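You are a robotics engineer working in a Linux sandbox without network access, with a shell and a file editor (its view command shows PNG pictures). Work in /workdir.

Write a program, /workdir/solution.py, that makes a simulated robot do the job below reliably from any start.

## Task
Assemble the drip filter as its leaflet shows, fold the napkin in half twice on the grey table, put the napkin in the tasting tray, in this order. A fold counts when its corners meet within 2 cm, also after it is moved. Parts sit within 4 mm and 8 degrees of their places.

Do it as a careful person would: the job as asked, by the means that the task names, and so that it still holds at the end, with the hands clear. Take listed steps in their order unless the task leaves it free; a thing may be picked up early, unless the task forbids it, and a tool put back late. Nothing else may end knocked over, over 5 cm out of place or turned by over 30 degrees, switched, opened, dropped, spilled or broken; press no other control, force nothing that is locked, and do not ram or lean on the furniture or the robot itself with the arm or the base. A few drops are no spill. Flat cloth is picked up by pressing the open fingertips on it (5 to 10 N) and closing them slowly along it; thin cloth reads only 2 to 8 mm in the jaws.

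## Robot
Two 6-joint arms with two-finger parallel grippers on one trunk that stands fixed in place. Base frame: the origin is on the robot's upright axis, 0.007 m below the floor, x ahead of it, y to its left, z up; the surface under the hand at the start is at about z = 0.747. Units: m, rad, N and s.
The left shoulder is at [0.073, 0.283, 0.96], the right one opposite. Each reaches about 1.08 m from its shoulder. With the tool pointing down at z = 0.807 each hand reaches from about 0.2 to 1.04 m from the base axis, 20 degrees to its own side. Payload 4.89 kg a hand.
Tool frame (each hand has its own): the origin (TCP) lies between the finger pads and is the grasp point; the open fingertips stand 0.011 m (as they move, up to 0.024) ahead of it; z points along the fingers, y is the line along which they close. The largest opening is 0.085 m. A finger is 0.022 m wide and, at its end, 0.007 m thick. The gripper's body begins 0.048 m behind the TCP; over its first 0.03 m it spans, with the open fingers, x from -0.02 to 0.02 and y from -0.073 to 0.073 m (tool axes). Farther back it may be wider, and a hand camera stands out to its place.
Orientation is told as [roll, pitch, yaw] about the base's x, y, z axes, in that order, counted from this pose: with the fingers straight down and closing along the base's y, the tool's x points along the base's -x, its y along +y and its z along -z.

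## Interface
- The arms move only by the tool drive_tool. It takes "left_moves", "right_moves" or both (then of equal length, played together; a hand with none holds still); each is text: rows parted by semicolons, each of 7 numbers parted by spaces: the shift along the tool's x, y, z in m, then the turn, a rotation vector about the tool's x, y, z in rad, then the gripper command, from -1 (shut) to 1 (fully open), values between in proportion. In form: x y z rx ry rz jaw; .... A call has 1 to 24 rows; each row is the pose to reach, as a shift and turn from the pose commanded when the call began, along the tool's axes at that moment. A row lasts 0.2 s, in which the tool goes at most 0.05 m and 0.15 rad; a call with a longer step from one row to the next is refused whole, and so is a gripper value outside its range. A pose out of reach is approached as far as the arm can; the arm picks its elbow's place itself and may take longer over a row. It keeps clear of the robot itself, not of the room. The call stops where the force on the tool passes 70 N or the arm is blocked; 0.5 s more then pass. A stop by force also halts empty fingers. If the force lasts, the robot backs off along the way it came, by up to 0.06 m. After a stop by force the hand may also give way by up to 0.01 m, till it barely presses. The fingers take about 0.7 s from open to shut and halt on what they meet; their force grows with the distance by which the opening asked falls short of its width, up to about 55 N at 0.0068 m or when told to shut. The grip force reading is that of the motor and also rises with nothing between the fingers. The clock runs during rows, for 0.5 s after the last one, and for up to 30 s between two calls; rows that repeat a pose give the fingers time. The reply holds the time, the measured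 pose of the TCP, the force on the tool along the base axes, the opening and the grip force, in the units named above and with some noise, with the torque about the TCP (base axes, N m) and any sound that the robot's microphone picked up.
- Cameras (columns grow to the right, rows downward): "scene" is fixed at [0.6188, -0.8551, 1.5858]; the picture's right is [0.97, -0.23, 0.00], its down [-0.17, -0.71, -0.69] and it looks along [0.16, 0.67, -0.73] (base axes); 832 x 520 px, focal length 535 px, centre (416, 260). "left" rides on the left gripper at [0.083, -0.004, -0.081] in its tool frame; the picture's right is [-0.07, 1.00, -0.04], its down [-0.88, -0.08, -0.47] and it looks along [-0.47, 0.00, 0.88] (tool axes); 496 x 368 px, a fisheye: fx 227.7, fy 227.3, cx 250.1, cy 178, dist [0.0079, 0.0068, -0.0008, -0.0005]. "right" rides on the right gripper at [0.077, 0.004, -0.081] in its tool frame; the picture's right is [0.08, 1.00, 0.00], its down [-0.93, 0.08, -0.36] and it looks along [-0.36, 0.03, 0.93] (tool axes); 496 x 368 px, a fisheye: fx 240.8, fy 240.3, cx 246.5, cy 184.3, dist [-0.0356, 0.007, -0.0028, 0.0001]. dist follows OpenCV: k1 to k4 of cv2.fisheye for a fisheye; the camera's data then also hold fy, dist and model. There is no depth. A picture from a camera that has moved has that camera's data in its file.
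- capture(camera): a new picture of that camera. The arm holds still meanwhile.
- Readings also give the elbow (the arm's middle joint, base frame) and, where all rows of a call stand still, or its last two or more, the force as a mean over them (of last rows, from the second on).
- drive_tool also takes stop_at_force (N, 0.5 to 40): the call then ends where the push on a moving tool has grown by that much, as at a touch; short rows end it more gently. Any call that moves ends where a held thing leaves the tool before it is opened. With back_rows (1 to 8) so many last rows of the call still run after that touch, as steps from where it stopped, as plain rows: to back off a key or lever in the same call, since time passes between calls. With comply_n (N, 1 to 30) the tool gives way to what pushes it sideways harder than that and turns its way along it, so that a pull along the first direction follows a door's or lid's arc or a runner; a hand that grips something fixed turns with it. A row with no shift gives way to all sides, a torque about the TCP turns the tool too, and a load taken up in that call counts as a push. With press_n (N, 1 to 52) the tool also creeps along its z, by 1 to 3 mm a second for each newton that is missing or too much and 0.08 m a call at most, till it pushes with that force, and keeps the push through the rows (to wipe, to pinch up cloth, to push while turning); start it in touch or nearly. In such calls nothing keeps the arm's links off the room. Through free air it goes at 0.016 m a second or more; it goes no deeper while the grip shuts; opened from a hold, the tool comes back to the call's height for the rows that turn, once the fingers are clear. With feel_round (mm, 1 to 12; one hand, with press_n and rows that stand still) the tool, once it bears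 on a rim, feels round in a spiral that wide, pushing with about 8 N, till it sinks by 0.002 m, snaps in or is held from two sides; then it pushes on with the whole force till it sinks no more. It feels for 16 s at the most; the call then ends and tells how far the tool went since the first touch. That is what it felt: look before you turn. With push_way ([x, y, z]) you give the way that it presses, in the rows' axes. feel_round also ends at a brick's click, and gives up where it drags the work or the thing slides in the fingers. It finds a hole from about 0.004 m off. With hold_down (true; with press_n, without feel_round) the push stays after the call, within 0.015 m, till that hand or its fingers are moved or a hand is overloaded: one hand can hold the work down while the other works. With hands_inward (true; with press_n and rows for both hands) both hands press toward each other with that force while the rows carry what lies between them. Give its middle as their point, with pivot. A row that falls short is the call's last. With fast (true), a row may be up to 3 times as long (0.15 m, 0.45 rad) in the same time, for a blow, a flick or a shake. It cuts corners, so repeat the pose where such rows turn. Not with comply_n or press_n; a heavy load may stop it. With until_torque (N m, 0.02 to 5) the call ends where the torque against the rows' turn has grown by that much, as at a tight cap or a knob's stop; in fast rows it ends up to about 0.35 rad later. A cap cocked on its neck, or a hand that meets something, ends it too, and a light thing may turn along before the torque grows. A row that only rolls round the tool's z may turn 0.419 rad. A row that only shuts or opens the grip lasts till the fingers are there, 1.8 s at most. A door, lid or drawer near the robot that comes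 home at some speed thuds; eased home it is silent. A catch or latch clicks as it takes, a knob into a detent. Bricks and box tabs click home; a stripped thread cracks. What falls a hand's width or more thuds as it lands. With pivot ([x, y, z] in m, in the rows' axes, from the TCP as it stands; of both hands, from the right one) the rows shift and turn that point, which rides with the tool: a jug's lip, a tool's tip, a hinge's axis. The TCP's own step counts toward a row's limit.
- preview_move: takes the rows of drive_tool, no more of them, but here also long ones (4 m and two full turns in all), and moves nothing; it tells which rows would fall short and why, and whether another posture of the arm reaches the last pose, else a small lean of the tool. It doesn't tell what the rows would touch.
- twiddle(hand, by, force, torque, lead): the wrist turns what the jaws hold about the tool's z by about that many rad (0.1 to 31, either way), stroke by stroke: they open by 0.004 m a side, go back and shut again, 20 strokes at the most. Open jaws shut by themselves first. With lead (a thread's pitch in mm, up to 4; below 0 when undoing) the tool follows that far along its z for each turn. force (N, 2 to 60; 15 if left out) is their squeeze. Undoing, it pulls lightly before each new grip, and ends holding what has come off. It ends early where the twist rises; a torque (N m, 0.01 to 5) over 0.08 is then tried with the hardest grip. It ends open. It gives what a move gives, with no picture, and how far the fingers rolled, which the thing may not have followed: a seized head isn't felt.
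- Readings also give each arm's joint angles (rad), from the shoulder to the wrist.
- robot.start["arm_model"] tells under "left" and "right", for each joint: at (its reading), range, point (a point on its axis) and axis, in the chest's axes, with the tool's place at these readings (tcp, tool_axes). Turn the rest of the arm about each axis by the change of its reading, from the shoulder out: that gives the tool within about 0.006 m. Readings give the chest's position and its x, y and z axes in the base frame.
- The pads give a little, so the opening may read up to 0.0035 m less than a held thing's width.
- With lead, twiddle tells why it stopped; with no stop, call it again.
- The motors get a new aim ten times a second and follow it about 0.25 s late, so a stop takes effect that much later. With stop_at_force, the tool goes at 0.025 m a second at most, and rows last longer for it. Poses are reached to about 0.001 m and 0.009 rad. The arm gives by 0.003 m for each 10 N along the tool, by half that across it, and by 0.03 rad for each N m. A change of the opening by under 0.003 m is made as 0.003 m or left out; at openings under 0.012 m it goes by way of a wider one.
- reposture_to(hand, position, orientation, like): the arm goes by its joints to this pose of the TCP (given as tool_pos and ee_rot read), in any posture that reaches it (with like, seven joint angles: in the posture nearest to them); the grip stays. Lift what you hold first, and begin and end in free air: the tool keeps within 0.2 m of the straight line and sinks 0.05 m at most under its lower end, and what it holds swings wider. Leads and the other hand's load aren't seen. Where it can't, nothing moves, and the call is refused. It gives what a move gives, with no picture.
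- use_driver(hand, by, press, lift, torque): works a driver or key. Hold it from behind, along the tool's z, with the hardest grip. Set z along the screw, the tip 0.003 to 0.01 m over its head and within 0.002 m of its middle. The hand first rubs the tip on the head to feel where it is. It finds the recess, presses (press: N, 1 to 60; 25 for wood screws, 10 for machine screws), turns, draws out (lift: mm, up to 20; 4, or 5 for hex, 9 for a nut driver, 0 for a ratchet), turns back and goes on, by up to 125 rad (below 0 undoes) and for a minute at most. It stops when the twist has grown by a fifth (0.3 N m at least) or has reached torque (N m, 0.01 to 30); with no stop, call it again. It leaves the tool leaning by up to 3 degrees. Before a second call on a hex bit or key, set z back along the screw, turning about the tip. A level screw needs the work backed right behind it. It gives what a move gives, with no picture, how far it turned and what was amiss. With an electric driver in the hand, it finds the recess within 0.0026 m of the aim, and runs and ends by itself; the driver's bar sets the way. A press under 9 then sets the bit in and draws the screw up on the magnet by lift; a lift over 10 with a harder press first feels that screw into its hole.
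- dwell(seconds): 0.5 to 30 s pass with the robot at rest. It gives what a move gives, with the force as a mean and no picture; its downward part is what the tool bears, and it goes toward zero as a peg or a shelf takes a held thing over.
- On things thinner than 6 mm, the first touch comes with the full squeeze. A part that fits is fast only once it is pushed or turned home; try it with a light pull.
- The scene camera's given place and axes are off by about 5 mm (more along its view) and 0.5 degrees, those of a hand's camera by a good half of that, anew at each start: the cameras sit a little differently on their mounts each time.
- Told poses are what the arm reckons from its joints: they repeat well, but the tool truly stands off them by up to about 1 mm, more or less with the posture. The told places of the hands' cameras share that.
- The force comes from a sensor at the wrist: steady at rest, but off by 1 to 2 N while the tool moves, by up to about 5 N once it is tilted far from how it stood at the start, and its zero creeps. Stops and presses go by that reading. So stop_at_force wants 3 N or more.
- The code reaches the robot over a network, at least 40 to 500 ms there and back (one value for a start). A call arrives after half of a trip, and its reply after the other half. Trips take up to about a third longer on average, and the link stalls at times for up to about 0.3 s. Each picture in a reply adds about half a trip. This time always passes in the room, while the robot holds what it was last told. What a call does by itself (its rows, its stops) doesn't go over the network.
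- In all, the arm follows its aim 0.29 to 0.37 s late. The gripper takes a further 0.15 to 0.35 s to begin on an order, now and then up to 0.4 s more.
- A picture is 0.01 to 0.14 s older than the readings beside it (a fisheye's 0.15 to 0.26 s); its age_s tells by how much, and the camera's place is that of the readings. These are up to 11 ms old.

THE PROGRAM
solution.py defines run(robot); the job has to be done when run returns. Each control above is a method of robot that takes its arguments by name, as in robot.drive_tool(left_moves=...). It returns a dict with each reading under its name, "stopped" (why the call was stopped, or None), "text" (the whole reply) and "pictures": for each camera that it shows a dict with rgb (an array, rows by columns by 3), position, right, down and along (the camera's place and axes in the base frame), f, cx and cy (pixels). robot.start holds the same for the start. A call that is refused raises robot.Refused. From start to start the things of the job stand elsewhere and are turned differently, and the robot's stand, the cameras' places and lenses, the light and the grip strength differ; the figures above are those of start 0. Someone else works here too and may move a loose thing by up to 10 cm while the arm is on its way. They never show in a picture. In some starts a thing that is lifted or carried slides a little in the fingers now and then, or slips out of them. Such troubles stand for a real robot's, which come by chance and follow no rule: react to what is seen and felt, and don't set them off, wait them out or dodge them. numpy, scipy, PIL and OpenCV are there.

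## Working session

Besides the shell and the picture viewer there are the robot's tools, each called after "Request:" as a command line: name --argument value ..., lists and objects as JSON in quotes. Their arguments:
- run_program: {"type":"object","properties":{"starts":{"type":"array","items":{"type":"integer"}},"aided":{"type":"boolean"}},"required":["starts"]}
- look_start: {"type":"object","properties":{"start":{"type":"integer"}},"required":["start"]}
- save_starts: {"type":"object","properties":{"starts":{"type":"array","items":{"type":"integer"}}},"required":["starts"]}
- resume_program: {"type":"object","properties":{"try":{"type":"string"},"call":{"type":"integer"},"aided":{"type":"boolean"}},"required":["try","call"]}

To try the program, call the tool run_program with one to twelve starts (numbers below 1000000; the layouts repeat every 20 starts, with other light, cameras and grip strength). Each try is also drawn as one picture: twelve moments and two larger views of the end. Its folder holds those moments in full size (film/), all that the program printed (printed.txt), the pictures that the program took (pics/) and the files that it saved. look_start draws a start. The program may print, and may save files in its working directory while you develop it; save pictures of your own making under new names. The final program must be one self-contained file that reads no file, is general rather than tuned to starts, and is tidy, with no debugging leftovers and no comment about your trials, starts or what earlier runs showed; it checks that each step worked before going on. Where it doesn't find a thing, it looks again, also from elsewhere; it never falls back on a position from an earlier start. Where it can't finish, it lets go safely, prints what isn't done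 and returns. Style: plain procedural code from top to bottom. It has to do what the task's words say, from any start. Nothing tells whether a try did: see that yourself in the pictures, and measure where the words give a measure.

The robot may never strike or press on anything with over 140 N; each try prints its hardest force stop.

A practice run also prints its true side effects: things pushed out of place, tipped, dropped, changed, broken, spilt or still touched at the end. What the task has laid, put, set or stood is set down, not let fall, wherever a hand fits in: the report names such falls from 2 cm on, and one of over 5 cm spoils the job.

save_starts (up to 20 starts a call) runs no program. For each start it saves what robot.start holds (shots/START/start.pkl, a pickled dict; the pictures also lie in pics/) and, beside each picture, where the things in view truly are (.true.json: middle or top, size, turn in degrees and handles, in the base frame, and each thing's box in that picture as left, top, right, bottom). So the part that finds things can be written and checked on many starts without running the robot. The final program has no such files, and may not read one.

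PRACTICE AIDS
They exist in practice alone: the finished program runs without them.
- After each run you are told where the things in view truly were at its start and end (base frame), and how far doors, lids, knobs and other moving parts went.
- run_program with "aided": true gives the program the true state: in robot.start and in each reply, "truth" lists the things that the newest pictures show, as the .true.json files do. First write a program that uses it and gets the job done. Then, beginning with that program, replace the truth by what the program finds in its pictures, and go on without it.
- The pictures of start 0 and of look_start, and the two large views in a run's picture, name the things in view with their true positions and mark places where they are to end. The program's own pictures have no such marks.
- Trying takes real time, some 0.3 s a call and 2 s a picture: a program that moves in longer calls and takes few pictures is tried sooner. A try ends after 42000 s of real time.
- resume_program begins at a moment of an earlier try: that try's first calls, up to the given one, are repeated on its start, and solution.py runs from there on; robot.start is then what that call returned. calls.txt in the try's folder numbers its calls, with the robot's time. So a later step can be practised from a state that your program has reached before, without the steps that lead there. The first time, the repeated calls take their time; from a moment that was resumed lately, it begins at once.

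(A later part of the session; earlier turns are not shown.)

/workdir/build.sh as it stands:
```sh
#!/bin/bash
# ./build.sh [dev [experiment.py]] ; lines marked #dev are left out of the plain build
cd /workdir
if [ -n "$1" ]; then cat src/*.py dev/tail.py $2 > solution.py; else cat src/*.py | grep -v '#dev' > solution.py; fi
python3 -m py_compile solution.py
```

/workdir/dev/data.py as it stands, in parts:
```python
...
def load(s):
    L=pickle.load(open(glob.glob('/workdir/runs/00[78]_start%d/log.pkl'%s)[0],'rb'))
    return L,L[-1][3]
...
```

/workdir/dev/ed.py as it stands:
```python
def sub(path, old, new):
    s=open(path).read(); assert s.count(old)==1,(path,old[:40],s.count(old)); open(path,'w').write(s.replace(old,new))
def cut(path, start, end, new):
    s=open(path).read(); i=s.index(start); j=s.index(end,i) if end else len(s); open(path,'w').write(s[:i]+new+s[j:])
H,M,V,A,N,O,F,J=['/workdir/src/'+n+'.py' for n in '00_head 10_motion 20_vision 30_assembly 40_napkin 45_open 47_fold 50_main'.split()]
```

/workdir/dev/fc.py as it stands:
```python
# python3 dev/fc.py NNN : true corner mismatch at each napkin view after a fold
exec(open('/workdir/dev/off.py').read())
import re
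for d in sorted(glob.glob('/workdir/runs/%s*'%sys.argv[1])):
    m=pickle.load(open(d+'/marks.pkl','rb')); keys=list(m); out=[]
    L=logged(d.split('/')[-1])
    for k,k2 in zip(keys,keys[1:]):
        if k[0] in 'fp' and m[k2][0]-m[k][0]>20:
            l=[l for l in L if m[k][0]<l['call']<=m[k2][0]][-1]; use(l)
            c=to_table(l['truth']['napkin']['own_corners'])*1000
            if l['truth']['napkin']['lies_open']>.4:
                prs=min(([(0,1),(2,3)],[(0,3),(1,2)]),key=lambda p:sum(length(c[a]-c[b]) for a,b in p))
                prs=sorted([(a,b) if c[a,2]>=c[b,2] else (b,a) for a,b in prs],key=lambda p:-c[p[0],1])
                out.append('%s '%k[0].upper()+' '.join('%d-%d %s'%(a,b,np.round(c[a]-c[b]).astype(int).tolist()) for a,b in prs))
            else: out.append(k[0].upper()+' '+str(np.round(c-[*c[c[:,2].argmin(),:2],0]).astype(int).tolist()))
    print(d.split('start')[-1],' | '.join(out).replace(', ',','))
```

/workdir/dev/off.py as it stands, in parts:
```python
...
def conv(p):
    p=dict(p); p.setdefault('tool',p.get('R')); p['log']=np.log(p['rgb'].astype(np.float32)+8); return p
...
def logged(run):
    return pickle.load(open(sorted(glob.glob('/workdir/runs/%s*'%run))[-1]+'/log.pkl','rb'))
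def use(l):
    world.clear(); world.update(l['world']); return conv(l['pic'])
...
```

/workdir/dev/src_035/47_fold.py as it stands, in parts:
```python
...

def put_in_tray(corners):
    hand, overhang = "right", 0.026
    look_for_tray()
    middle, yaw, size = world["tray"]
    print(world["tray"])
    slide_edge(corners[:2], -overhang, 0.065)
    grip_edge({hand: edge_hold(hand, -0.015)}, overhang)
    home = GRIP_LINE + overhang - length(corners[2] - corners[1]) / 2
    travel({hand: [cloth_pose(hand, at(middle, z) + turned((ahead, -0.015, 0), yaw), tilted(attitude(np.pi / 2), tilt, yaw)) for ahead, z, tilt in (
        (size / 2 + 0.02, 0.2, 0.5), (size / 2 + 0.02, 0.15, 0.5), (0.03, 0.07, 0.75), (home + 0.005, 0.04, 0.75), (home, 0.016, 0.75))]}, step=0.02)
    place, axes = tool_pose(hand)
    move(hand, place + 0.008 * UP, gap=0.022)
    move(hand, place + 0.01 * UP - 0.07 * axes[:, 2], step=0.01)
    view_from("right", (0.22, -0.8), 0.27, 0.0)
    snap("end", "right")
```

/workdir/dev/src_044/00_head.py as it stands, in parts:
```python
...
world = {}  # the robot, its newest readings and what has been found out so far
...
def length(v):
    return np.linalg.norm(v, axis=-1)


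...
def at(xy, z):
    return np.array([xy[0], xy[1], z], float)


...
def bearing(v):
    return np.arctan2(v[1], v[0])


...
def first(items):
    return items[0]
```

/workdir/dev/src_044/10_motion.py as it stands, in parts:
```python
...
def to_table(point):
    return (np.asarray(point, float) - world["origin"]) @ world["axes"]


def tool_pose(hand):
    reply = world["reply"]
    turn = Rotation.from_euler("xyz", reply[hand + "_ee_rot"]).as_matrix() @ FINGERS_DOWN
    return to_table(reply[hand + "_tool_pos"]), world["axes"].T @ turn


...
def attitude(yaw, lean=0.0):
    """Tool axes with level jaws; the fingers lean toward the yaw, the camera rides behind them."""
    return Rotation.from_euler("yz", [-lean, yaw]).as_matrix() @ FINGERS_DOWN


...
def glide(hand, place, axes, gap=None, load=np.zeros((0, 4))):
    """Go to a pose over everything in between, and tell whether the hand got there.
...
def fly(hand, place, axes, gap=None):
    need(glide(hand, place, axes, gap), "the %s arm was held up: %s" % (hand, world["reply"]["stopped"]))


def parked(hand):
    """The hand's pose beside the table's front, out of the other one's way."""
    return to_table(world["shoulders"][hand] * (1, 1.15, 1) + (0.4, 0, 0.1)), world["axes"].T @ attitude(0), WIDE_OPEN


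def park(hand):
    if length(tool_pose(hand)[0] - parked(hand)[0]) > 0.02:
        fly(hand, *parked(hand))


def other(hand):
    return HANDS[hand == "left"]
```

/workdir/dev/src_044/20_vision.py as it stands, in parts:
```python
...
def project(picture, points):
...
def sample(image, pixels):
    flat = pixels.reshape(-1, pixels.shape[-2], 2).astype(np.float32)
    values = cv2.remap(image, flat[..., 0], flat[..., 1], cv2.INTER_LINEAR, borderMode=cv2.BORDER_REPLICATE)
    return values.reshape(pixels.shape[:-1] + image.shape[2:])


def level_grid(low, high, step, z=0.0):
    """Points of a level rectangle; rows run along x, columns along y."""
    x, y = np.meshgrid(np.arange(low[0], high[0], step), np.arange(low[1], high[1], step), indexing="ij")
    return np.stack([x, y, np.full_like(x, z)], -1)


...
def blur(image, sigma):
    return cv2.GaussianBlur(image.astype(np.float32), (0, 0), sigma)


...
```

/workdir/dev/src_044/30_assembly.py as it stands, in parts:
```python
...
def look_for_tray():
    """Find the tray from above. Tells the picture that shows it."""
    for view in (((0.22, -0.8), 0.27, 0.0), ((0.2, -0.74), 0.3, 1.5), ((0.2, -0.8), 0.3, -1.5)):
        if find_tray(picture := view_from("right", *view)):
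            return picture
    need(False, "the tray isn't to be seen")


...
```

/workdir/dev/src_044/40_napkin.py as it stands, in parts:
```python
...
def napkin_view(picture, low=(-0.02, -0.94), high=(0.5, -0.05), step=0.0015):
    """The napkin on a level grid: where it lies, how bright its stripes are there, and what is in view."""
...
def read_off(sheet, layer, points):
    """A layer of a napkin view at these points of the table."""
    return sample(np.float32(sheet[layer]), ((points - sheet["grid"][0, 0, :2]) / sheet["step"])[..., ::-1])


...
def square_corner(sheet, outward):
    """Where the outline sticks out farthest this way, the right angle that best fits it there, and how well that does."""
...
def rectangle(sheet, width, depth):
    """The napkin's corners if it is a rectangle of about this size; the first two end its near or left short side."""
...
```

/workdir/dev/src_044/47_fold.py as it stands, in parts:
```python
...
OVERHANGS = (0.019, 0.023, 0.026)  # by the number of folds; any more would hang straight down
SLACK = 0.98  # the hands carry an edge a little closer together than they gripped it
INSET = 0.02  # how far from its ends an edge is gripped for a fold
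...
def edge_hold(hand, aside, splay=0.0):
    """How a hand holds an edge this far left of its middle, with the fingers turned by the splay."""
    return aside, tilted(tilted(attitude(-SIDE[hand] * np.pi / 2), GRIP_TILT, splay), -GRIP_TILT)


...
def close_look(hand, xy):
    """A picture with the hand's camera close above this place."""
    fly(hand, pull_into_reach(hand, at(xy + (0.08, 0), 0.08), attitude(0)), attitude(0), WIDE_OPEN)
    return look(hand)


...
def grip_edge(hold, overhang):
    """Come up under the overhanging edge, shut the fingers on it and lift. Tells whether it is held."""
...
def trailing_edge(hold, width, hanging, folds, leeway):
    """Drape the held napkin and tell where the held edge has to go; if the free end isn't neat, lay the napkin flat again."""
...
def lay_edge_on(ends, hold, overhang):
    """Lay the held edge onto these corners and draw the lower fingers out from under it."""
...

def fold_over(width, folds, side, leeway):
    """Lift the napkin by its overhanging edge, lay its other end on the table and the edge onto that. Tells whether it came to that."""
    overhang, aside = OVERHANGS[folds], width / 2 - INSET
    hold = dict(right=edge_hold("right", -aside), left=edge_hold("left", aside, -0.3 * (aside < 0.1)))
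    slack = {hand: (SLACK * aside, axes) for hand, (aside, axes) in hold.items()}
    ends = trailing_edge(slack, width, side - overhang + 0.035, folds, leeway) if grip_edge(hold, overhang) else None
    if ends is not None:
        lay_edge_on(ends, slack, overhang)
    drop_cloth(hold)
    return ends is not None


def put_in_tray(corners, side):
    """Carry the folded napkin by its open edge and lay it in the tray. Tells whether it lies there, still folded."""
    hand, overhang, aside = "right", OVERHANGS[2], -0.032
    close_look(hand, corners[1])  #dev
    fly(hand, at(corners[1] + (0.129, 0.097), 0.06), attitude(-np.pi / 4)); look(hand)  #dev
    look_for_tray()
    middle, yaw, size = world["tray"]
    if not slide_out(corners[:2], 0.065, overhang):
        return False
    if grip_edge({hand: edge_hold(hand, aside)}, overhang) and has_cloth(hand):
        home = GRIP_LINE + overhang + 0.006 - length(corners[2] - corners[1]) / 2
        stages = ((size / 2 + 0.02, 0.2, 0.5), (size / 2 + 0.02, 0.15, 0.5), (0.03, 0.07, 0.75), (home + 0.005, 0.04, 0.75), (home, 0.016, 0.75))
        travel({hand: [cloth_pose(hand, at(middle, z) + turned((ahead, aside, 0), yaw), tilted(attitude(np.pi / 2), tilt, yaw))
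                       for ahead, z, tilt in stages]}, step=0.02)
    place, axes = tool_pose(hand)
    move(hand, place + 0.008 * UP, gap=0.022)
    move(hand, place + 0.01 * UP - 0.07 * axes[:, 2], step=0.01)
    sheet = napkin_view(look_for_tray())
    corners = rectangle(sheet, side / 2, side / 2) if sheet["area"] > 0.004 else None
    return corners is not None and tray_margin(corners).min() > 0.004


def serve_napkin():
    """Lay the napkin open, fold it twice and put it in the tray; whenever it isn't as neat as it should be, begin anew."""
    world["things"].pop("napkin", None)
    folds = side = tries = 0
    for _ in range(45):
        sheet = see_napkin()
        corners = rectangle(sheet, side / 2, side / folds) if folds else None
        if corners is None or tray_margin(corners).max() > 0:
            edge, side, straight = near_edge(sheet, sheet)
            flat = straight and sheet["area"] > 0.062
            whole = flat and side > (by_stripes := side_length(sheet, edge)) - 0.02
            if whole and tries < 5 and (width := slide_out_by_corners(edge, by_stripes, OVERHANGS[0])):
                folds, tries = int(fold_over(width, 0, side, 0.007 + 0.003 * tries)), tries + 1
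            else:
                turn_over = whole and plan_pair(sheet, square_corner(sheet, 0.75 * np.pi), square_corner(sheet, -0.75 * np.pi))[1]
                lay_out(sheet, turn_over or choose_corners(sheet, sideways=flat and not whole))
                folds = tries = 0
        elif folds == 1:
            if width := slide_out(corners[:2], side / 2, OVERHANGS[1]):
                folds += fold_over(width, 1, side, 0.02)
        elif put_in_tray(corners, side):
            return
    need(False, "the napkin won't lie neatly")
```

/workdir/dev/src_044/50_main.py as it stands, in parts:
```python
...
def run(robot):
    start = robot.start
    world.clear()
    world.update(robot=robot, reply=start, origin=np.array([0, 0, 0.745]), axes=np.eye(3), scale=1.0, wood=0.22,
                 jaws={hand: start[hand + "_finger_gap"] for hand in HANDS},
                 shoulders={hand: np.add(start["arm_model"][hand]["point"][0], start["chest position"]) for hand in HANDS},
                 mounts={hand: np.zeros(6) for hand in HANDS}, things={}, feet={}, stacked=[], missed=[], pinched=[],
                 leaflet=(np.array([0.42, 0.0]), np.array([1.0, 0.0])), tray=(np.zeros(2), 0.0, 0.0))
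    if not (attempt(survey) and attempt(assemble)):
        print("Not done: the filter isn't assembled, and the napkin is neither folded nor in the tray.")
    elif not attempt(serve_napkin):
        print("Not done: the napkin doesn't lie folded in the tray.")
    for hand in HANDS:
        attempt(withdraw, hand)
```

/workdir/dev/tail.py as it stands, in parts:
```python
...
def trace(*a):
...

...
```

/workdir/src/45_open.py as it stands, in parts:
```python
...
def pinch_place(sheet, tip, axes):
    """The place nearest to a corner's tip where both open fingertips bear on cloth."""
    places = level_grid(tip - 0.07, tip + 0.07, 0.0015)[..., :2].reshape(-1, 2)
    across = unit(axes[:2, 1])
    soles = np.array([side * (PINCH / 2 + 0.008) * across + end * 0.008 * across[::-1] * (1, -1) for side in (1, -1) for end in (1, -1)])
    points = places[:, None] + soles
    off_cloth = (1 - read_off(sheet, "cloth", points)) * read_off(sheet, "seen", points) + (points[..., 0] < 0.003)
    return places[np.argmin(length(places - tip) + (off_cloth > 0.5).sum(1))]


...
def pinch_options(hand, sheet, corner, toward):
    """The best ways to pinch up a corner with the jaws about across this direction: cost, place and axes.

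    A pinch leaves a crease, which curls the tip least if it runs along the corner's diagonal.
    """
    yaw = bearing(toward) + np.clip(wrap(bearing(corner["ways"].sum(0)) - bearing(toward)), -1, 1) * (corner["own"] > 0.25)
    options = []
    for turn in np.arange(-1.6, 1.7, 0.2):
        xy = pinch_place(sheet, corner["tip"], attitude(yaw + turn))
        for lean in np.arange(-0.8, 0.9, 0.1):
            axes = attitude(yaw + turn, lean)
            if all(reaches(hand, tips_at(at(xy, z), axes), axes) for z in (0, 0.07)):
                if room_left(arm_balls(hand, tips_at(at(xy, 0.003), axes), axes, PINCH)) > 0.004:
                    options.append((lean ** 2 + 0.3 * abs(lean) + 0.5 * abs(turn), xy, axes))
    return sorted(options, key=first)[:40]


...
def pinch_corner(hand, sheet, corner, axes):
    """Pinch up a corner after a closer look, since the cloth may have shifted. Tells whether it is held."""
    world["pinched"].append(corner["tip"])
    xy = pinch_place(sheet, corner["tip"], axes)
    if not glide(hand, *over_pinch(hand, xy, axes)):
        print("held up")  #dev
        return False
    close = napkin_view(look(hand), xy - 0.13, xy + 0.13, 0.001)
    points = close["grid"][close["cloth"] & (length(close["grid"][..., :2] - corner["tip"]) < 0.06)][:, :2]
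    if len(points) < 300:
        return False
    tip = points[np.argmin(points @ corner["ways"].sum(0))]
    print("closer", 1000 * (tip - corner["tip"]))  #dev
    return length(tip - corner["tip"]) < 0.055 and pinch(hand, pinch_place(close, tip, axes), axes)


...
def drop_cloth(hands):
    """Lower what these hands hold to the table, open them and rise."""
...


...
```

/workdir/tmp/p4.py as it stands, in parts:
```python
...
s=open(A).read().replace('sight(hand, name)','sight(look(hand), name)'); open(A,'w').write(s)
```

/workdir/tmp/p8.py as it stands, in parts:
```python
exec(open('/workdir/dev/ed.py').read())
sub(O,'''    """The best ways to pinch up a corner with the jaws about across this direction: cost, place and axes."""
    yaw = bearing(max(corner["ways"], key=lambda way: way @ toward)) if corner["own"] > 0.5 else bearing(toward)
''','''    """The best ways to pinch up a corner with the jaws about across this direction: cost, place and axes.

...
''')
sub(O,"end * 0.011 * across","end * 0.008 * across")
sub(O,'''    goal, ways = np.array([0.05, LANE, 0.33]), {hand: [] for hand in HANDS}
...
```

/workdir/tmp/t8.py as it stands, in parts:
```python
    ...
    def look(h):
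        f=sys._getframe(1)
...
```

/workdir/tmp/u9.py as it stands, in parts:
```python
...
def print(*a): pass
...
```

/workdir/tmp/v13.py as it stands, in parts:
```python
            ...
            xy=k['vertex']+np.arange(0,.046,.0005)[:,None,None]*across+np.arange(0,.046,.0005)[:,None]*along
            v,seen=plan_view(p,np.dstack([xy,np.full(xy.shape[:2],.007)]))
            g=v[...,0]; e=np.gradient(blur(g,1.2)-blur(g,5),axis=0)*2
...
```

View /workdir/tmp/a.png

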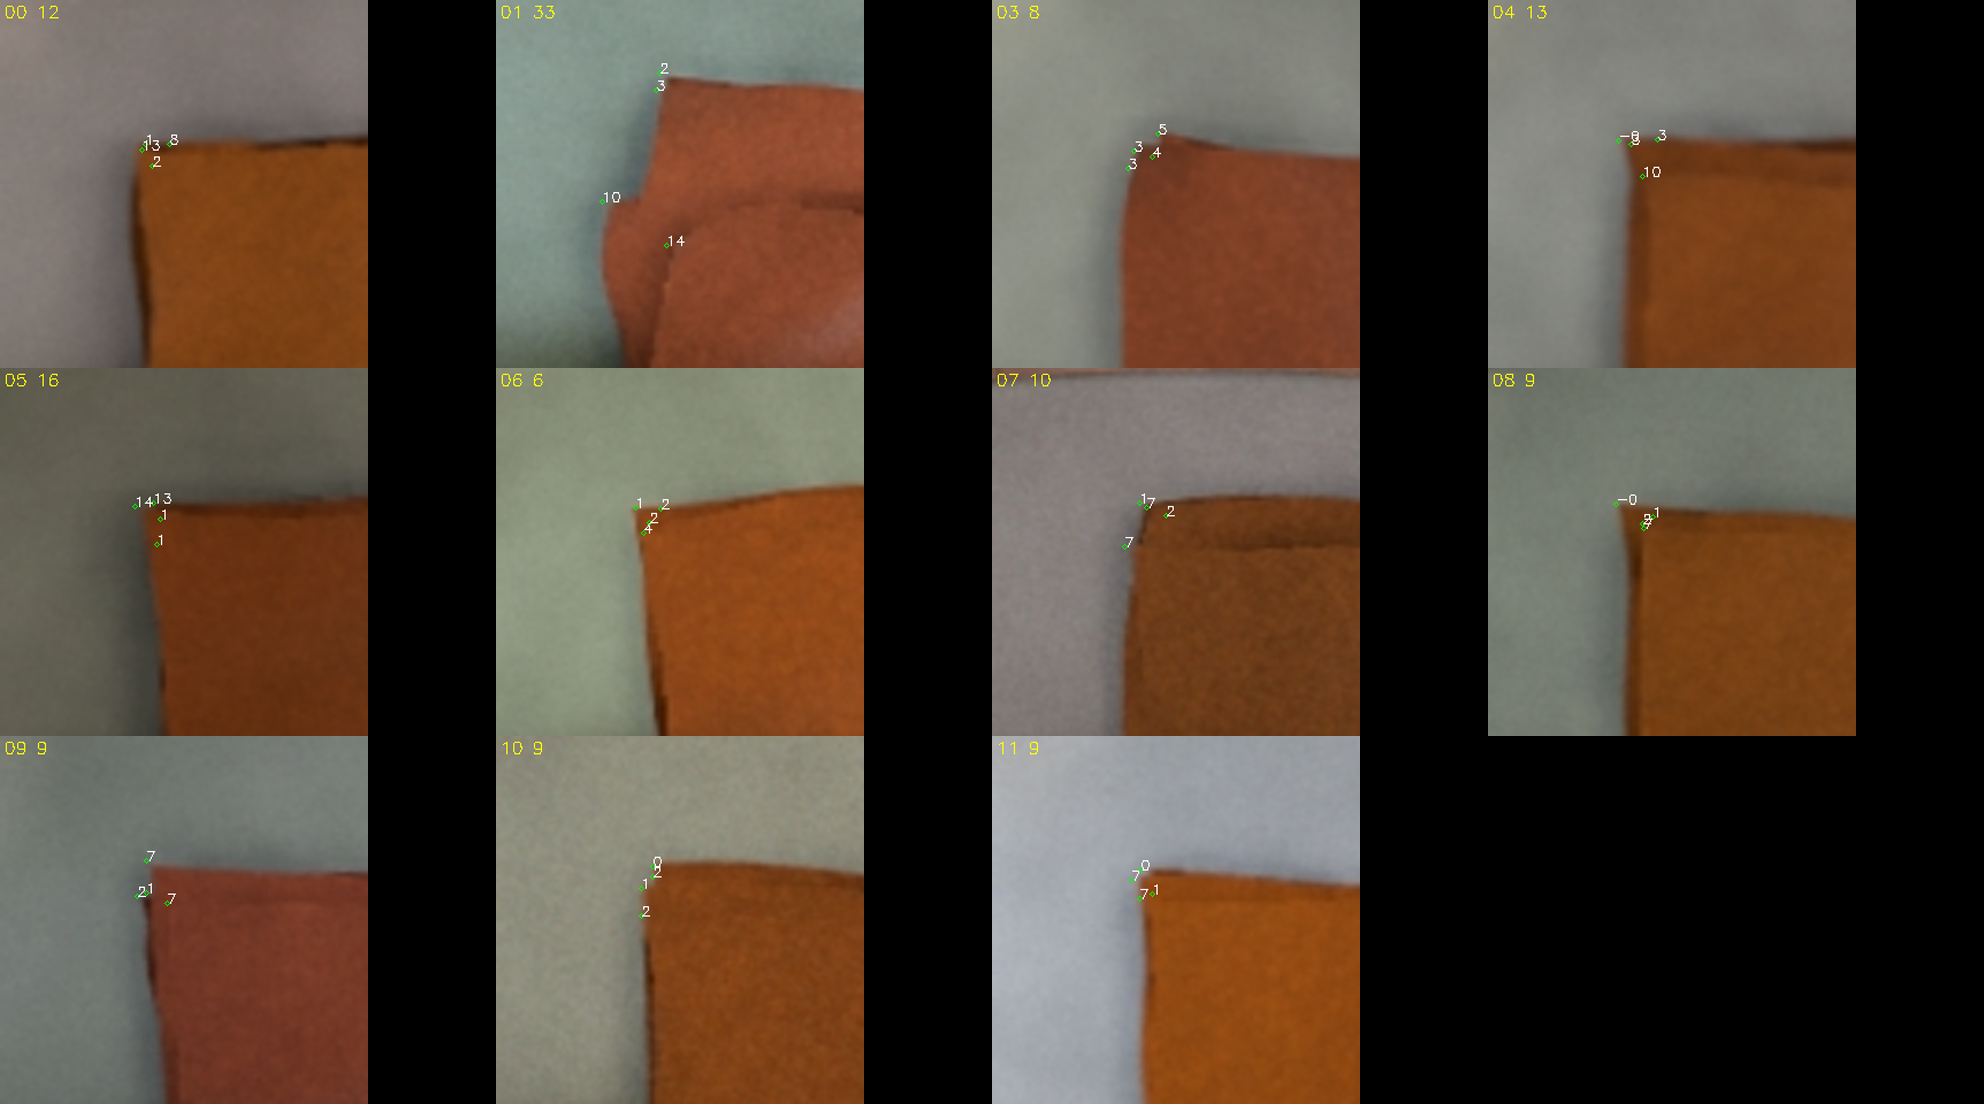

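```bash
cd /workdir && sed -i 's/v,seen=plan_view(p,np.dstack(\[xy,np.full(xy.shape\[:2\],.007)\]))/v=sample(p["log"],project(p,np.dstack([xy,np.full(xy.shape[:2],.007)])))/' tmp/v13.py && python3 tmp/v13.py 04[34]
```

```text
87 |  6 | 21  9  9  7  6  6  6  6  6  6  7  7 T[4, -1, 2, 5] |  7  7  8  7  7  8 10  6  6  9  9  8 T[2, 4, 1, 3]
89 |  6 |  7  7 12  9  6  8 10  8  7  7  5  5 T[2, 2, 4, 1] |  6  6  7  6  4  6  9  8  5  5  7  7 T[-2, 4, 2, 2]
90 | 15 |  8  7  5  7  5  6  6  4  5  4  3  4 T[6, 2, 1, 1] | 15  4  3  4  5  4  6  7  7  6  5  3 T[2, 2, 3, 9]
91 | 10 | 11  6  6  8  8  7  6  7  9  9  7  6 T[2, 3, -2, 2] |  7  7  9 10 10  8  6  7  6  8 11  9 T[-1, 2, 1, 8]
92 | 11 |  7  9  9  9 11 10  9 10  7  9 12 13 T[4, 5, 3, -1] | 23 10  8  5  6 13 14  6  8  9  8  7 T[1, -2, 4, 3]
93 | 22 |  9  5  5  7  7  8  7  7  9  6  8  8 T[9, 0, -3, 1] |  7  6  9 10  9  7  8  7  8  9  9  8 T[17, 0, -1, 4]
94 | 16 | 56 18  8  7  6  5  5  6  7  8  8  9 T[1, 2, -1, 9] | 10  8  4  5  6  9  9  7  6  6  8  8 T[9, -2, 3, -1]
95 |  6 | 21 10  7  9  9  9  9  9 12  9  8 12 T[3, -2, 2, 4] | 11 11 10  9  8  8  8  7 11 11 12 11 T[3, 1, 0, 3]
96 | 22 | 57 15  8  9  6  7  6  6  9 10  7  8 T[-4, 4, 6, 5] |  7  8 10 10  9  9  9  5  4 12 11  7 T[15, 0, 2, 0]
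97 | 18 |  9 10 10 11  7  8  6  6  8 10  9 10 T[0, -2, -2, 6] | 12  9  8  8  6  7  9  9  7  7  9 11 T[7, 2, 3, -2]
98 | 10 | 42 10  9  7 11 10  8 11 12  8  8  8 T[-3, 2, 2, 6] | 36  8 11  6  7  7  8 10  7  6  7  8 T[3, 0, 3, 3]
00 | 12 | 14  8  7  9 10 12  8  6  6  7  7  6 T[0, 4, 0, 1] | 37  7  6  6  7  5  4  6  5  5  7  7 T[3, 4, 8, 2]
01 | 33 |  7  7  6 35 45 45 10  8  8  7  8  8 T[-1, 2, 22, 29] | 50 25 12 11 11 10 13 12  8  7  6  9 T[5, 4, -5, 7]
03 |  8 |  8 11  9  8  8  8  9 10  9  9 10  8 T[4, 1, 2, -2] |  7  6  9 10  7  9  8 10  9  9 11  8 T[1, 2, 5, 6]
04 | 13 | 32 17  8  7  8  8  8  7  8  6  6  3 T[0, 1, 0, 6] | 15  7 10  7  5  6  6  6  6  5  6  4 T[-1, 1, 6, 3]
05 | 16 | 13  7  9  8  7  7  6  7  7  7  9  7 T[8, 3, 0, 1] | 10  6  8  8  6  6  8  8  8  9 11  7 T[1, 2, 1, -2]
06 |  6 | 13 12 13 10  8  7  9  8  7 10 11  6 T[0, 4, 1, 5] | 12  9 10 10  8 10 11 11  9 10 13 10 T[0, 2, 5, 1]
06 | 10 | 13 10 10 11  6  6  6  5  7  8  9  9 T[-3, -3, 5, 5] |  8  5 10  6  6  7  7  7  7 10 10  9 T[4, 5, 6, 0]
07 | 10 | 84 27 14  9 10  9 10 11 12 10  9 11 T[1, 3, 9, 2] | 10 13 13 13 12 15 13 12  9 16 18 11 T[2, 7, 0, 3]
08 |  9 | 10 10  8  6  8 10 10  7  6 11 11 10 T[-1, 1, 3, 4] | 14  8 10  9  5  6  9  8  7  7  7  6 T[-3, 4, 2, 2]
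09 |  9 | 25  7  5  7  8  8 11  9  6  7  9  9 T[2, 3, 4, -4] | 13 11  9  5  6  9  9  9  6 10  6  8 T[-1, -2, 3, 0]
10 |  9 | 10  9  9  9 10 11 11 11 12 11  9 11 T[0, 4, 2, 9] | 10  8 11  9 11 11 11 11 10  9  9 12 T[0, -2, 0, -2]
11 |  9 | 11  6  7  9  9  8  8  6  6  7  6  7 T[-2, 2, 3, 0] |  8 11  9  7  6 10  9  6  8  8 11  8 T[0, 2, -1, -2]
```

```bash
cd /workdir && cat > tmp/sp.py <<'E'
import re,glob,sys,numpy as np
for d in sorted(glob.glob('/workdir/runs/%s*'%sys.argv[1])):
    m=re.search(r'MARK end \d+ (\[\[.*\]\])',open(d+'/trace.txt').read())
    if not m: continue
    c=np.array(eval(m[1]),float); D=np.linalg.norm(c[:,None]-c,axis=2); D2=np.linalg.norm((c[:,None]-c)[...,:2],axis=2)
    if 14<D.max()<60: print(d[-12:],'all3 %.0f all2 %.0f adj3 %.0f adj2 %.0f mean %.0f'%(D.max(),D2.max(),max(D[i,(i+1)%4] for i in range(4)),max(D2[i,(i+1)%4] for i in range(4)),np.linalg.norm(c-c.mean(0),axis=1).max()),(c-c[c[:,2].argmin()]).astype(int).tolist())
    elif D.max()<60: print('%.0f'%D.max(),end=' ')
E
python3 tmp/sp.py 04[234]; echo; python3 dev/fc.py 04[23]_start[89][3467]; ls runs/044_start101/pics | head; cat runs/044_start111/pics/000_scene.true.json 2>/dev/null | python3 -c "
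import json,sys
t=json.load(sys.stdin); t=t['things'] if isinstance(t,dict) else t
print([x for x in t if x['name']=='napkin'])"; python3 -c "
import pickle
m=pickle.load(open('/workdir/runs/044_start101/marks.pkl','rb')); print(m['end'][2]['napkin'])"
```

```text
/042_start67 all3 16 all2 15 adj3 16 adj2 15 mean 10 [[6, 2, 5], [1, -1, 1], [0, 0, 0], [13, -8, 4]]
11 13 /042_start77 all3 15 all2 8 adj3 15 adj2 8 mean 10 [[4, 0, 14], [-3, 3, 4], [-1, 0, 3], [0, 0, 0]]
8 12 8 9 11 /042_start84 all3 18 all2 17 adj3 18 adj2 17 mean 11 [[0, 0, 0], [17, 1, 5], [7, -6, 4], [2, -1, 0]]
6 /042_start86 all3 21 all2 11 adj3 19 adj2 10 mean 12 [[-4, 9, 1], [0, 0, 11], [2, 0, 19], [0, 0, 0]]
7 5 13 6 9 /043_start93 all3 19 all2 19 adj3 19 adj2 19 mean 14 [[-9, -17, 1], [0, 0, 0], [-3, -16, 7], [-8, -17, 1]]
/043_start94 all3 16 all2 13 adj3 16 adj2 13 mean 10 [[8, -10, 10], [0, -10, 2], [-2, -6, 2], [0, 0, 0]]
6 /043_start96 all3 19 all2 18 adj3 17 adj2 17 mean 12 [[7, -10, 2], [13, -12, 7], [13, -11, 4], [0, 0, 0]]
/043_start97 all3 20 all2 13 adj3 20 adj2 13 mean 14 [[9, -9, 15], [-1, -4, 2], [-2, -4, 1], [0, 0, 0]]
9 11 044_start101 all3 34 all2 32 adj3 34 adj2 32 mean 19 [[0, 0, 0], [23, -5, 8], [3, 1, 1], [32, 5, 11]]
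6 044_start104 all3 14 all2 11 adj3 14 adj2 10 mean 9 [[2, 1, 3], [-2, 5, 3], [0, 0, 0], [9, 4, 10]]
13 12 14 6 9 12 9 
83 F 1-2 [-11,326,1] 0-3 [-10,314,0] | F 0-1 [-297,-13,1] 3-2 [-301,18,5] | F 0-1 [-290,-18,4] 3-2 [-293,25,5] | F 1-2 [1,335,0] 3-0 [-22,-292,13] | F 2-3 [2,-6,1] 1-0 [1,-3,1] | F [[5,1,6],[6,-2,7],[0,0,0],[5,7,3]] | P [[2,-2,8],[3,-7,9],[0,0,5],[4,4,6]]
84 F 2-3 [0,326,5] 1-0 [-7,306,20] | F 0-1 [-18,-318,5] 3-2 [-7,-324,5] | F 0-3 [1,0,1] 1-2 [12,7,0] | F [[0,0,1],[15,-2,5],[4,-6,4],[4,-1,2]] | P [[0,0,6],[17,2,11],[7,-6,10],[2,-1,6]]
86 F 2-1 [-321,-33,15] 0-3 [299,30,1] | F 2-3 [0,317,0] 0-1 [15,-327,13] | F 2-1 [-333,-30,7] 0-3 [301,30,9] | F 0-3 [6,3,0] 2-1 [1,1,6] | F [[0,0,1],[5,-9,14],[6,-7,22],[5,-7,1]] | P [[-5,9,6],[0,0,16],[2,0,24],[0,0,5]]
87 F 1-2 [-10,325,13] 0-3 [-4,323,3] | F 3-2 [-6,0,1] 0-1 [6,-2,1] | F [[1,0,4],[-4,2,2],[-2,-1,2],[0,0,1]] | P [[2,-1,10],[-4,2,7],[-2,0,6],[0,0,5]]
93 F 2-1 [-4,315,10] 3-0 [-2,319,7] | F 1-0 [-12,17,6] 2-3 [4,5,9] | F [[-8,-17,7],[0,0,5],[-7,-13,14],[-10,-19,8]] | P [[-9,-17,12],[0,0,11],[-3,-16,18],[-8,-17,12]]
94 F 1-2 [-8,325,3] 0-3 [-6,307,9] | F 0-1 [-202,16,9] 2-3 [222,-18,3] | F 0-1 [224,-3,10] 3-2 [217,20,5] | F 0-1 [-205,20,8] 2-3 [227,-17,3] | F 3-2 [-5,5,3] 0-1 [4,0,8] | F [[8,-10,10],[2,-11,3],[-1,-7,3],[0,0,1]] | P [[8,-10,16],[0,-10,8],[-3,-6,8],[0,0,6]]
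96 F 3-0 [9,4,4] 1-2 [-2,-1,4] | F [[8,-15,6],[9,-15,14],[10,-13,11],[0,0,1]] | P [[7,-11,9],[12,-12,14],[13,-11,11],[0,0,7]]
97 F 1-2 [2,331,0] 3-0 [0,-317,2] | F 0-3 [1,327,8] 2-1 [-1,-327,5] | F 3-2 [-7,4,4] 0-1 [9,-7,8] | F [[6,-10,14],[-3,-4,2],[-3,-5,1],[0,0,0]] | P [[9,-9,20],[-2,-4,7],[-3,-4,6],[0,0,5]]
000_left.json
000_left.png
000_right.json
000_right.png
000_scene.json
000_scene.png
002_left.json
002_left.png
003_right.json
003_right.png
{'name': 'napkin', 'centre': [0.746, -0.671, 0.749], 'corners': [[0.829, -0.585, 0.751], [0.669, -0.587, 0.757], [0.658, -0.744, 0.745], [0.824, -0.753, 0.745]], 'top_z': 0.764, 'own_corners': [[0.658, -0.744, 0.745], [0.68, -0.753, 0.753], [0.661, -0.744, 0.746], [0.69, -0.744, 0.756]], 'lies_open': 0.26, 'call': 1140}Traceback (most recent call last):
  File "<string>", line 3, in <module>
    t=json.load(sys.stdin); t=t['things'] if isinstance(t,dict) else t
    return loads(fp.read(),
        cls=cls, object_hook=object_hook,
        parse_float=parse_float, parse_int=parse_int,
        parse_constant=parse_constant, object_pairs_hook=object_pairs_hook, **kw)
    return _default_decoder.decode(s)
           ~~~~~~~~~~~~~~~~~~~~~~~^^^
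    obj, end = self.raw_decode(s, idx=_w(s, 0).end())
               ~~~~~~~~~~~~~~~^^^^^^^^^^^^^^^^^^^^^^^
    raise JSONDecodeError("Expecting value", s, err.value) from None
json.decoder.JSONDecodeError: Expecting value: line 1 column 1 (char 0)
```

```bash
cd /workdir && grep -n -A16 "^def view_from" src/*.py | cut -d- -f3- && cat > tmp/ed45.py <<'E'
exec(open('/workdir/dev/ed.py').read())
sub(O,"end * 0.008 * across","end * 0.011 * across")
cut(O,'    """The best ways to pinch up a corner with the jaws','    options = []\n    for turn in np.arange(-1.6','''    """The best ways to pinch up a corner with the jaws about across this direction: cost, place and axes."""
    yaw = bearing(max(corner["ways"], key=lambda way: way @ toward)) if corner["own"] > 0.5 else bearing(toward)
''')
sub(O,'''    points = close["grid"][close["cloth"] & (length''','''    close["cloth"] |= ~close["seen"] & (read_off(sheet, "cloth", close["grid"][..., :2]) > 0.5)
    points = close["grid"][close["cloth"] & (length''')
sub(M,'''def park(hand):
    if length(tool_pose(hand)[0] - parked(hand)[0]) > 0.02:
        fly(hand, *parked(hand))
''','''def park(hand):
    """Bring the hand to where it parks; if it is held up, the other arm makes way first."""
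    if length(tool_pose(hand)[0] - parked(hand)[0]) > 0.02 and not glide(hand, *parked(hand)):
        glide(other(hand), *parked(other(hand)))
        fly(hand, *parked(hand))
''')
cut(F,'def fold_over(','def put_in_tray','''def top_layer_falls_short(corner, outward, leeway):
    """Whether the top layer ends farther than the leeway inside a side of this corner; its edge shows as a line of shade."""
    park("left")
    picture = close_look("right", corner)
    sheet = napkin_view(picture, corner - 0.1, corner + 0.1, 0.001)
    if sheet["area"] < 0.003:
        return True
    fit = square_corner(sheet, outward)
    grid = level_grid((0, 0), (0.043, 0.043), 0.0005, 0.007)
    grid[..., :2] = fit["vertex"] + grid[..., :2] @ fit["ways"]
    shade = sample(picture["log"][..., 0], project(picture, grid))
    shade = blur(shade, 1.2) - blur(shade, 5)
    slopes = [maximum_filter1d(abs(cv2.blur(np.gradient(view, axis=0), (10, 1))), 7, 0) for view in (shade, shade.T)]
    print("shade", *[np.round(2000 * np.median(s[16:76:4, 44:], 1)).astype(int) for s in slopes])  #dev
    return np.median(np.array(slopes)[:, int(leeway / 0.0005):76, 44:], 2).max(initial=0) > 0.014


def fold_over(width, folds, side, leeway):
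    """Lift the napkin by its overhanging edge, lay its other end on the table and the edge onto that.

    Tells how many neat folds it then has.
    """
    overhang, aside = OVERHANGS[folds], width / 2 - INSET
    hold = dict(right=edge_hold("right", -aside), left=edge_hold("left", aside, -0.3 * (aside < 0.1)))
    slack = {hand: (SLACK * aside, axes) for hand, (aside, axes) in hold.items()}
    ends = trailing_edge(slack, width, side - overhang + 0.035, folds, leeway) if grip_edge(hold, overhang) else None
    if ends is None:
        drop_cloth(hold)
        return folds
    lay_edge_on(ends, slack, overhang)
    drop_cloth(hold)
    for end, outward in zip(ends[folds:], (0.75 * np.pi, -0.75 * np.pi)[folds:]):
        if top_layer_falls_short(end, outward, 0.016 + 0.004 * world["refolds"]):
            world["refolds"] += 1
            return 0
    return folds + 1


''')
sub(F,'''    close_look(hand, corners[1])  #dev
    fly(hand, at(corners[1] + (0.129, 0.097), 0.06), attitude(-np.pi / 4)); look(hand)  #dev
''','')
sub(F,'def put_in_tray(corners, side):','def put_in_tray(corners):')
sub(F,'elif put_in_tray(corners, side):','elif put_in_tray(corners):')
sub(F,'''    sheet = napkin_view(look_for_tray())
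    corners = rectangle(sheet, side / 2, side / 2) if''','''    sheet, side = napkin_view(look_for_tray()), 0.95 * length(corners - np.roll(corners, 1, 0)).mean()
    corners = rectangle(sheet, side, side) if''')
sub(F,"int(fold_over(width, 0, side, 0.007 + 0.003 * tries))","fold_over(width, 0, side, 0.007 + 0.003 * tries)")
sub(F,"folds += fold_over(","folds = fold_over(")
sub(F,"for _ in range(45):","for _ in range(60):")
sub(J,"pinched=[],","pinched=[], refolds=0,")
E
python3 tmp/ed45.py && cat tmp/t8.py && python3 tmp/t8.py 044_start103 2>&1 | tail -20 | cut -c1-200
for d in runs/04[234]_*; do (sed -n '1,/MARK put_in_tray0/p' $d/trace.txt | grep sides | tail -1; sed -n '/MARK put_in_tray0/,$p' $d/trace.txt | grep -m1 sides) | python3 -c "
import sys,re,numpy as np
v=[list(map(float,re.findall(r'[\d.]+',l))) for l in sys.stdin]
if len(v)==2: s=.95*np.mean(v[0][:4]); print('%.2f/%.0f'%(v[1][6]*v[1][4]**2/s**2,1000*abs(np.array(v[1][:4])-s).max()),end=' ')"; done
```

```text
src/30_assembly.py:3:def view_from(hand, xy, height, yaw, lean=0.0):
    """A picture from as near to this pose as the hand gets."""
    axes = attitude(yaw, lean)
    place = pull_into_reach(hand, at(xy, height), axes)
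    while place[2] < 0.3 and room_left(arm_balls(hand, place, axes, WIDE_OPEN)) < 0.015:
        place = pull_into_reach(hand, place + (-0.005, 0, 0.015), axes)
    spin = arm_shape(hand, place, axes)[2]
    park(other(hand))
    fly(hand, place, axes @ Rotation.from_euler("z", spin - np.clip(spin, -2.9, 2.9)).as_matrix(), WIDE_OPEN)
    return look(hand)


def feel_front():
    """Set the frame exactly on the table's front edge by touching it with both hands."""
    touches = []
    for hand, y in zip(HANDS, (-0.2, -0.5)):
        fly(hand, tips_at(np.array([-0.024, y, -0.012]), attitude(0)), attitude(0), 0.0)
exec(open('/workdir/dev/off.py').read()); exec(open('/workdir/dev/mock.py').read())
import builtins
def replay(run,start,fn):
    global look,print
    L=logged(run); i0=start(L); mock(L[i0]); state=dict(i=i0-1)
    world.setdefault('wood',0.22)
    def look(h):
        f=sys._getframe(1)
        if f.f_code.co_name=='close_look' and f.f_back.f_code.co_name=='put_in_tray': return None
        state['i']+=1
        if state['i']>=len(L): raise StopIteration
        return conv(L[state['i']]['pic'])
    print=lambda *a:None
    try: fn()
    except StopIteration: builtins.print('out of pics')
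    except RuntimeError as e: builtins.print('gave up',e)
    builtins.print(run,state['i'],len(L),world['robot'].worst)
nap=lambda L:[i for i,l in enumerate(L) if 'see_napkin' in l['where']][0]
for r in sys.argv[1:]:
    replay(r,nap,serve_napkin)
Traceback (most recent call last):
  File "/workdir/tmp/t8.py", line 20, in <module>
    replay(r,nap,serve_napkin)
    ~~~~~~^^^^^^^^^^^^^^^^^^^^
  File "/workdir/tmp/t8.py", line 14, in replay
    try: fn()
         ~~^^
  File "/workdir/src/47_fold.py", line 200, in serve_napkin
    folds, tries = fold_over(width, 0, side, 0.007 + 0.003 * tries), tries + 1
                   ~~~~~~~~~^^^^^^^^^^^^^^^^^^^^^^^^^^^^^^^^^^^^^^^
  File "/workdir/src/47_fold.py", line 162, in fold_over
    if top_layer_falls_short(end, outward, 0.016 + 0.004 * world["refolds"]):
                                                           ~~~~~^^^^^^^^^^^
KeyError: 'refolds'
1.10/9 1.02/14 1.13/11 1.13/10 1.11/11 1.13/10 1.05/12 1.15/11 1.08/9 1.15/14 1.13/11 1.15/16 1.13/11 1.10/10 1.14/15 1.05/9 1.14/12 1.12/10 1.14/11 1.13/10 1.17/14 1.14/10 1.07/14 1.15/12 1.13/13 1.15/16 1.15/14 1.15/17 1.01/9 1.08/12 1.10/14 1.14/10 1.14/10 1.14/12 
```

```bash
cd /workdir && sed -i 's/0.95 \* length(corners - np.roll/0.975 * length(corners - np.roll/' src/47_fold.py && cat > tmp/t10.py <<'E'
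exec(open('/workdir/dev/off.py').read())
import builtins; pr=builtins.print; print=lambda *a:None
park=lambda h:None
for d in sorted(glob.glob('/workdir/runs/%s*'%sys.argv[1])):
    r=d.split('/')[-1]
    for l in [l for l in logged(r) if 'close_look<put_in' in l['where']]:
        p=use(l); c=to_table(l['truth']['napkin']['own_corners']); close_look=lambda *a:p
        pr(r[-2:],[int(top_layer_falls_short(c[:,:2].mean(0),-.75*np.pi,w)) for w in (.01,.013,.016,.02,.024,.04)],end='; ')
E
python3 tmp/t10.py 04[34]
python3 - <<'E'
s=open('/workdir/tmp/t8.py').read()
s=s.replace("world.setdefault('wood',0.22)","world.setdefault('refolds',0)").replace("f.f_back.f_code.co_name=='put_in_tray': return None","f.f_back.f_code.co_name=='top_layer_falls_short' and run<'045': return conv(L[state['i']+1]['pic'])")
s=s.replace("        if state['i']>=len(L)","        if state['i']<len(L) and 'close_look<put_in' in L[state['i']]['where']: state['i']+=2\n        if state['i']>=len(L)")
open('/workdir/tmp/t8.py','w').write(s)
E
python3 tmp/t8.py 044_start103 043_start95 | tail
```

```text
87 [0, 0, 0, 0, 0, 0]; 89 [0, 0, 0, 0, 0, 0]; 90 [0, 0, 0, 0, 0, 0]; 91 [0, 0, 0, 0, 0, 0]; 92 [0, 0, 0, 0, 0, 0]; 93 [0, 0, 0, 0, 0, 0]; 94 [0, 0, 0, 0, 0, 0]; 95 [0, 0, 0, 0, 0, 0]; 96 [0, 0, 0, 0, 0, 0]; 97 [0, 0, 0, 0, 0, 0]; 98 [0, 0, 0, 0, 0, 0]; 00 [0, 0, 0, 0, 0, 0]; 01 [1, 1, 1, 1, 0, 0]; 03 [0, 0, 0, 0, 0, 0]; 04 [0, 0, 0, 0, 0, 0]; 05 [0, 0, 0, 0, 0, 0]; 06 [0, 0, 0, 0, 0, 0]; 06 [0, 0, 0, 0, 0, 0]; 07 [1, 0, 0, 0, 0, 0]; 08 [0, 0, 0, 0, 0, 0]; 09 [0, 0, 0, 0, 0, 0]; 10 [0, 0, 0, 0, 0, 0]; 11 [0, 0, 0, 0, 0, 0]; 044_start103 72 73 {'room': (-0.012, 'put_in_trayr'), 'arms': (-0.019, 'grip_edge'), 'spare': (-0.009, 'pinchl')}
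043_start95 61 62 {'room': (-0.012, 'put_in_trayr'), 'arms': (-0.027, 'grip_edge'), 'spare': (0.015, 'drapel')}
```

```bash
cd /workdir && ./build.sh dev && cp -r src dev/src_045
```

```text
(no output)
```

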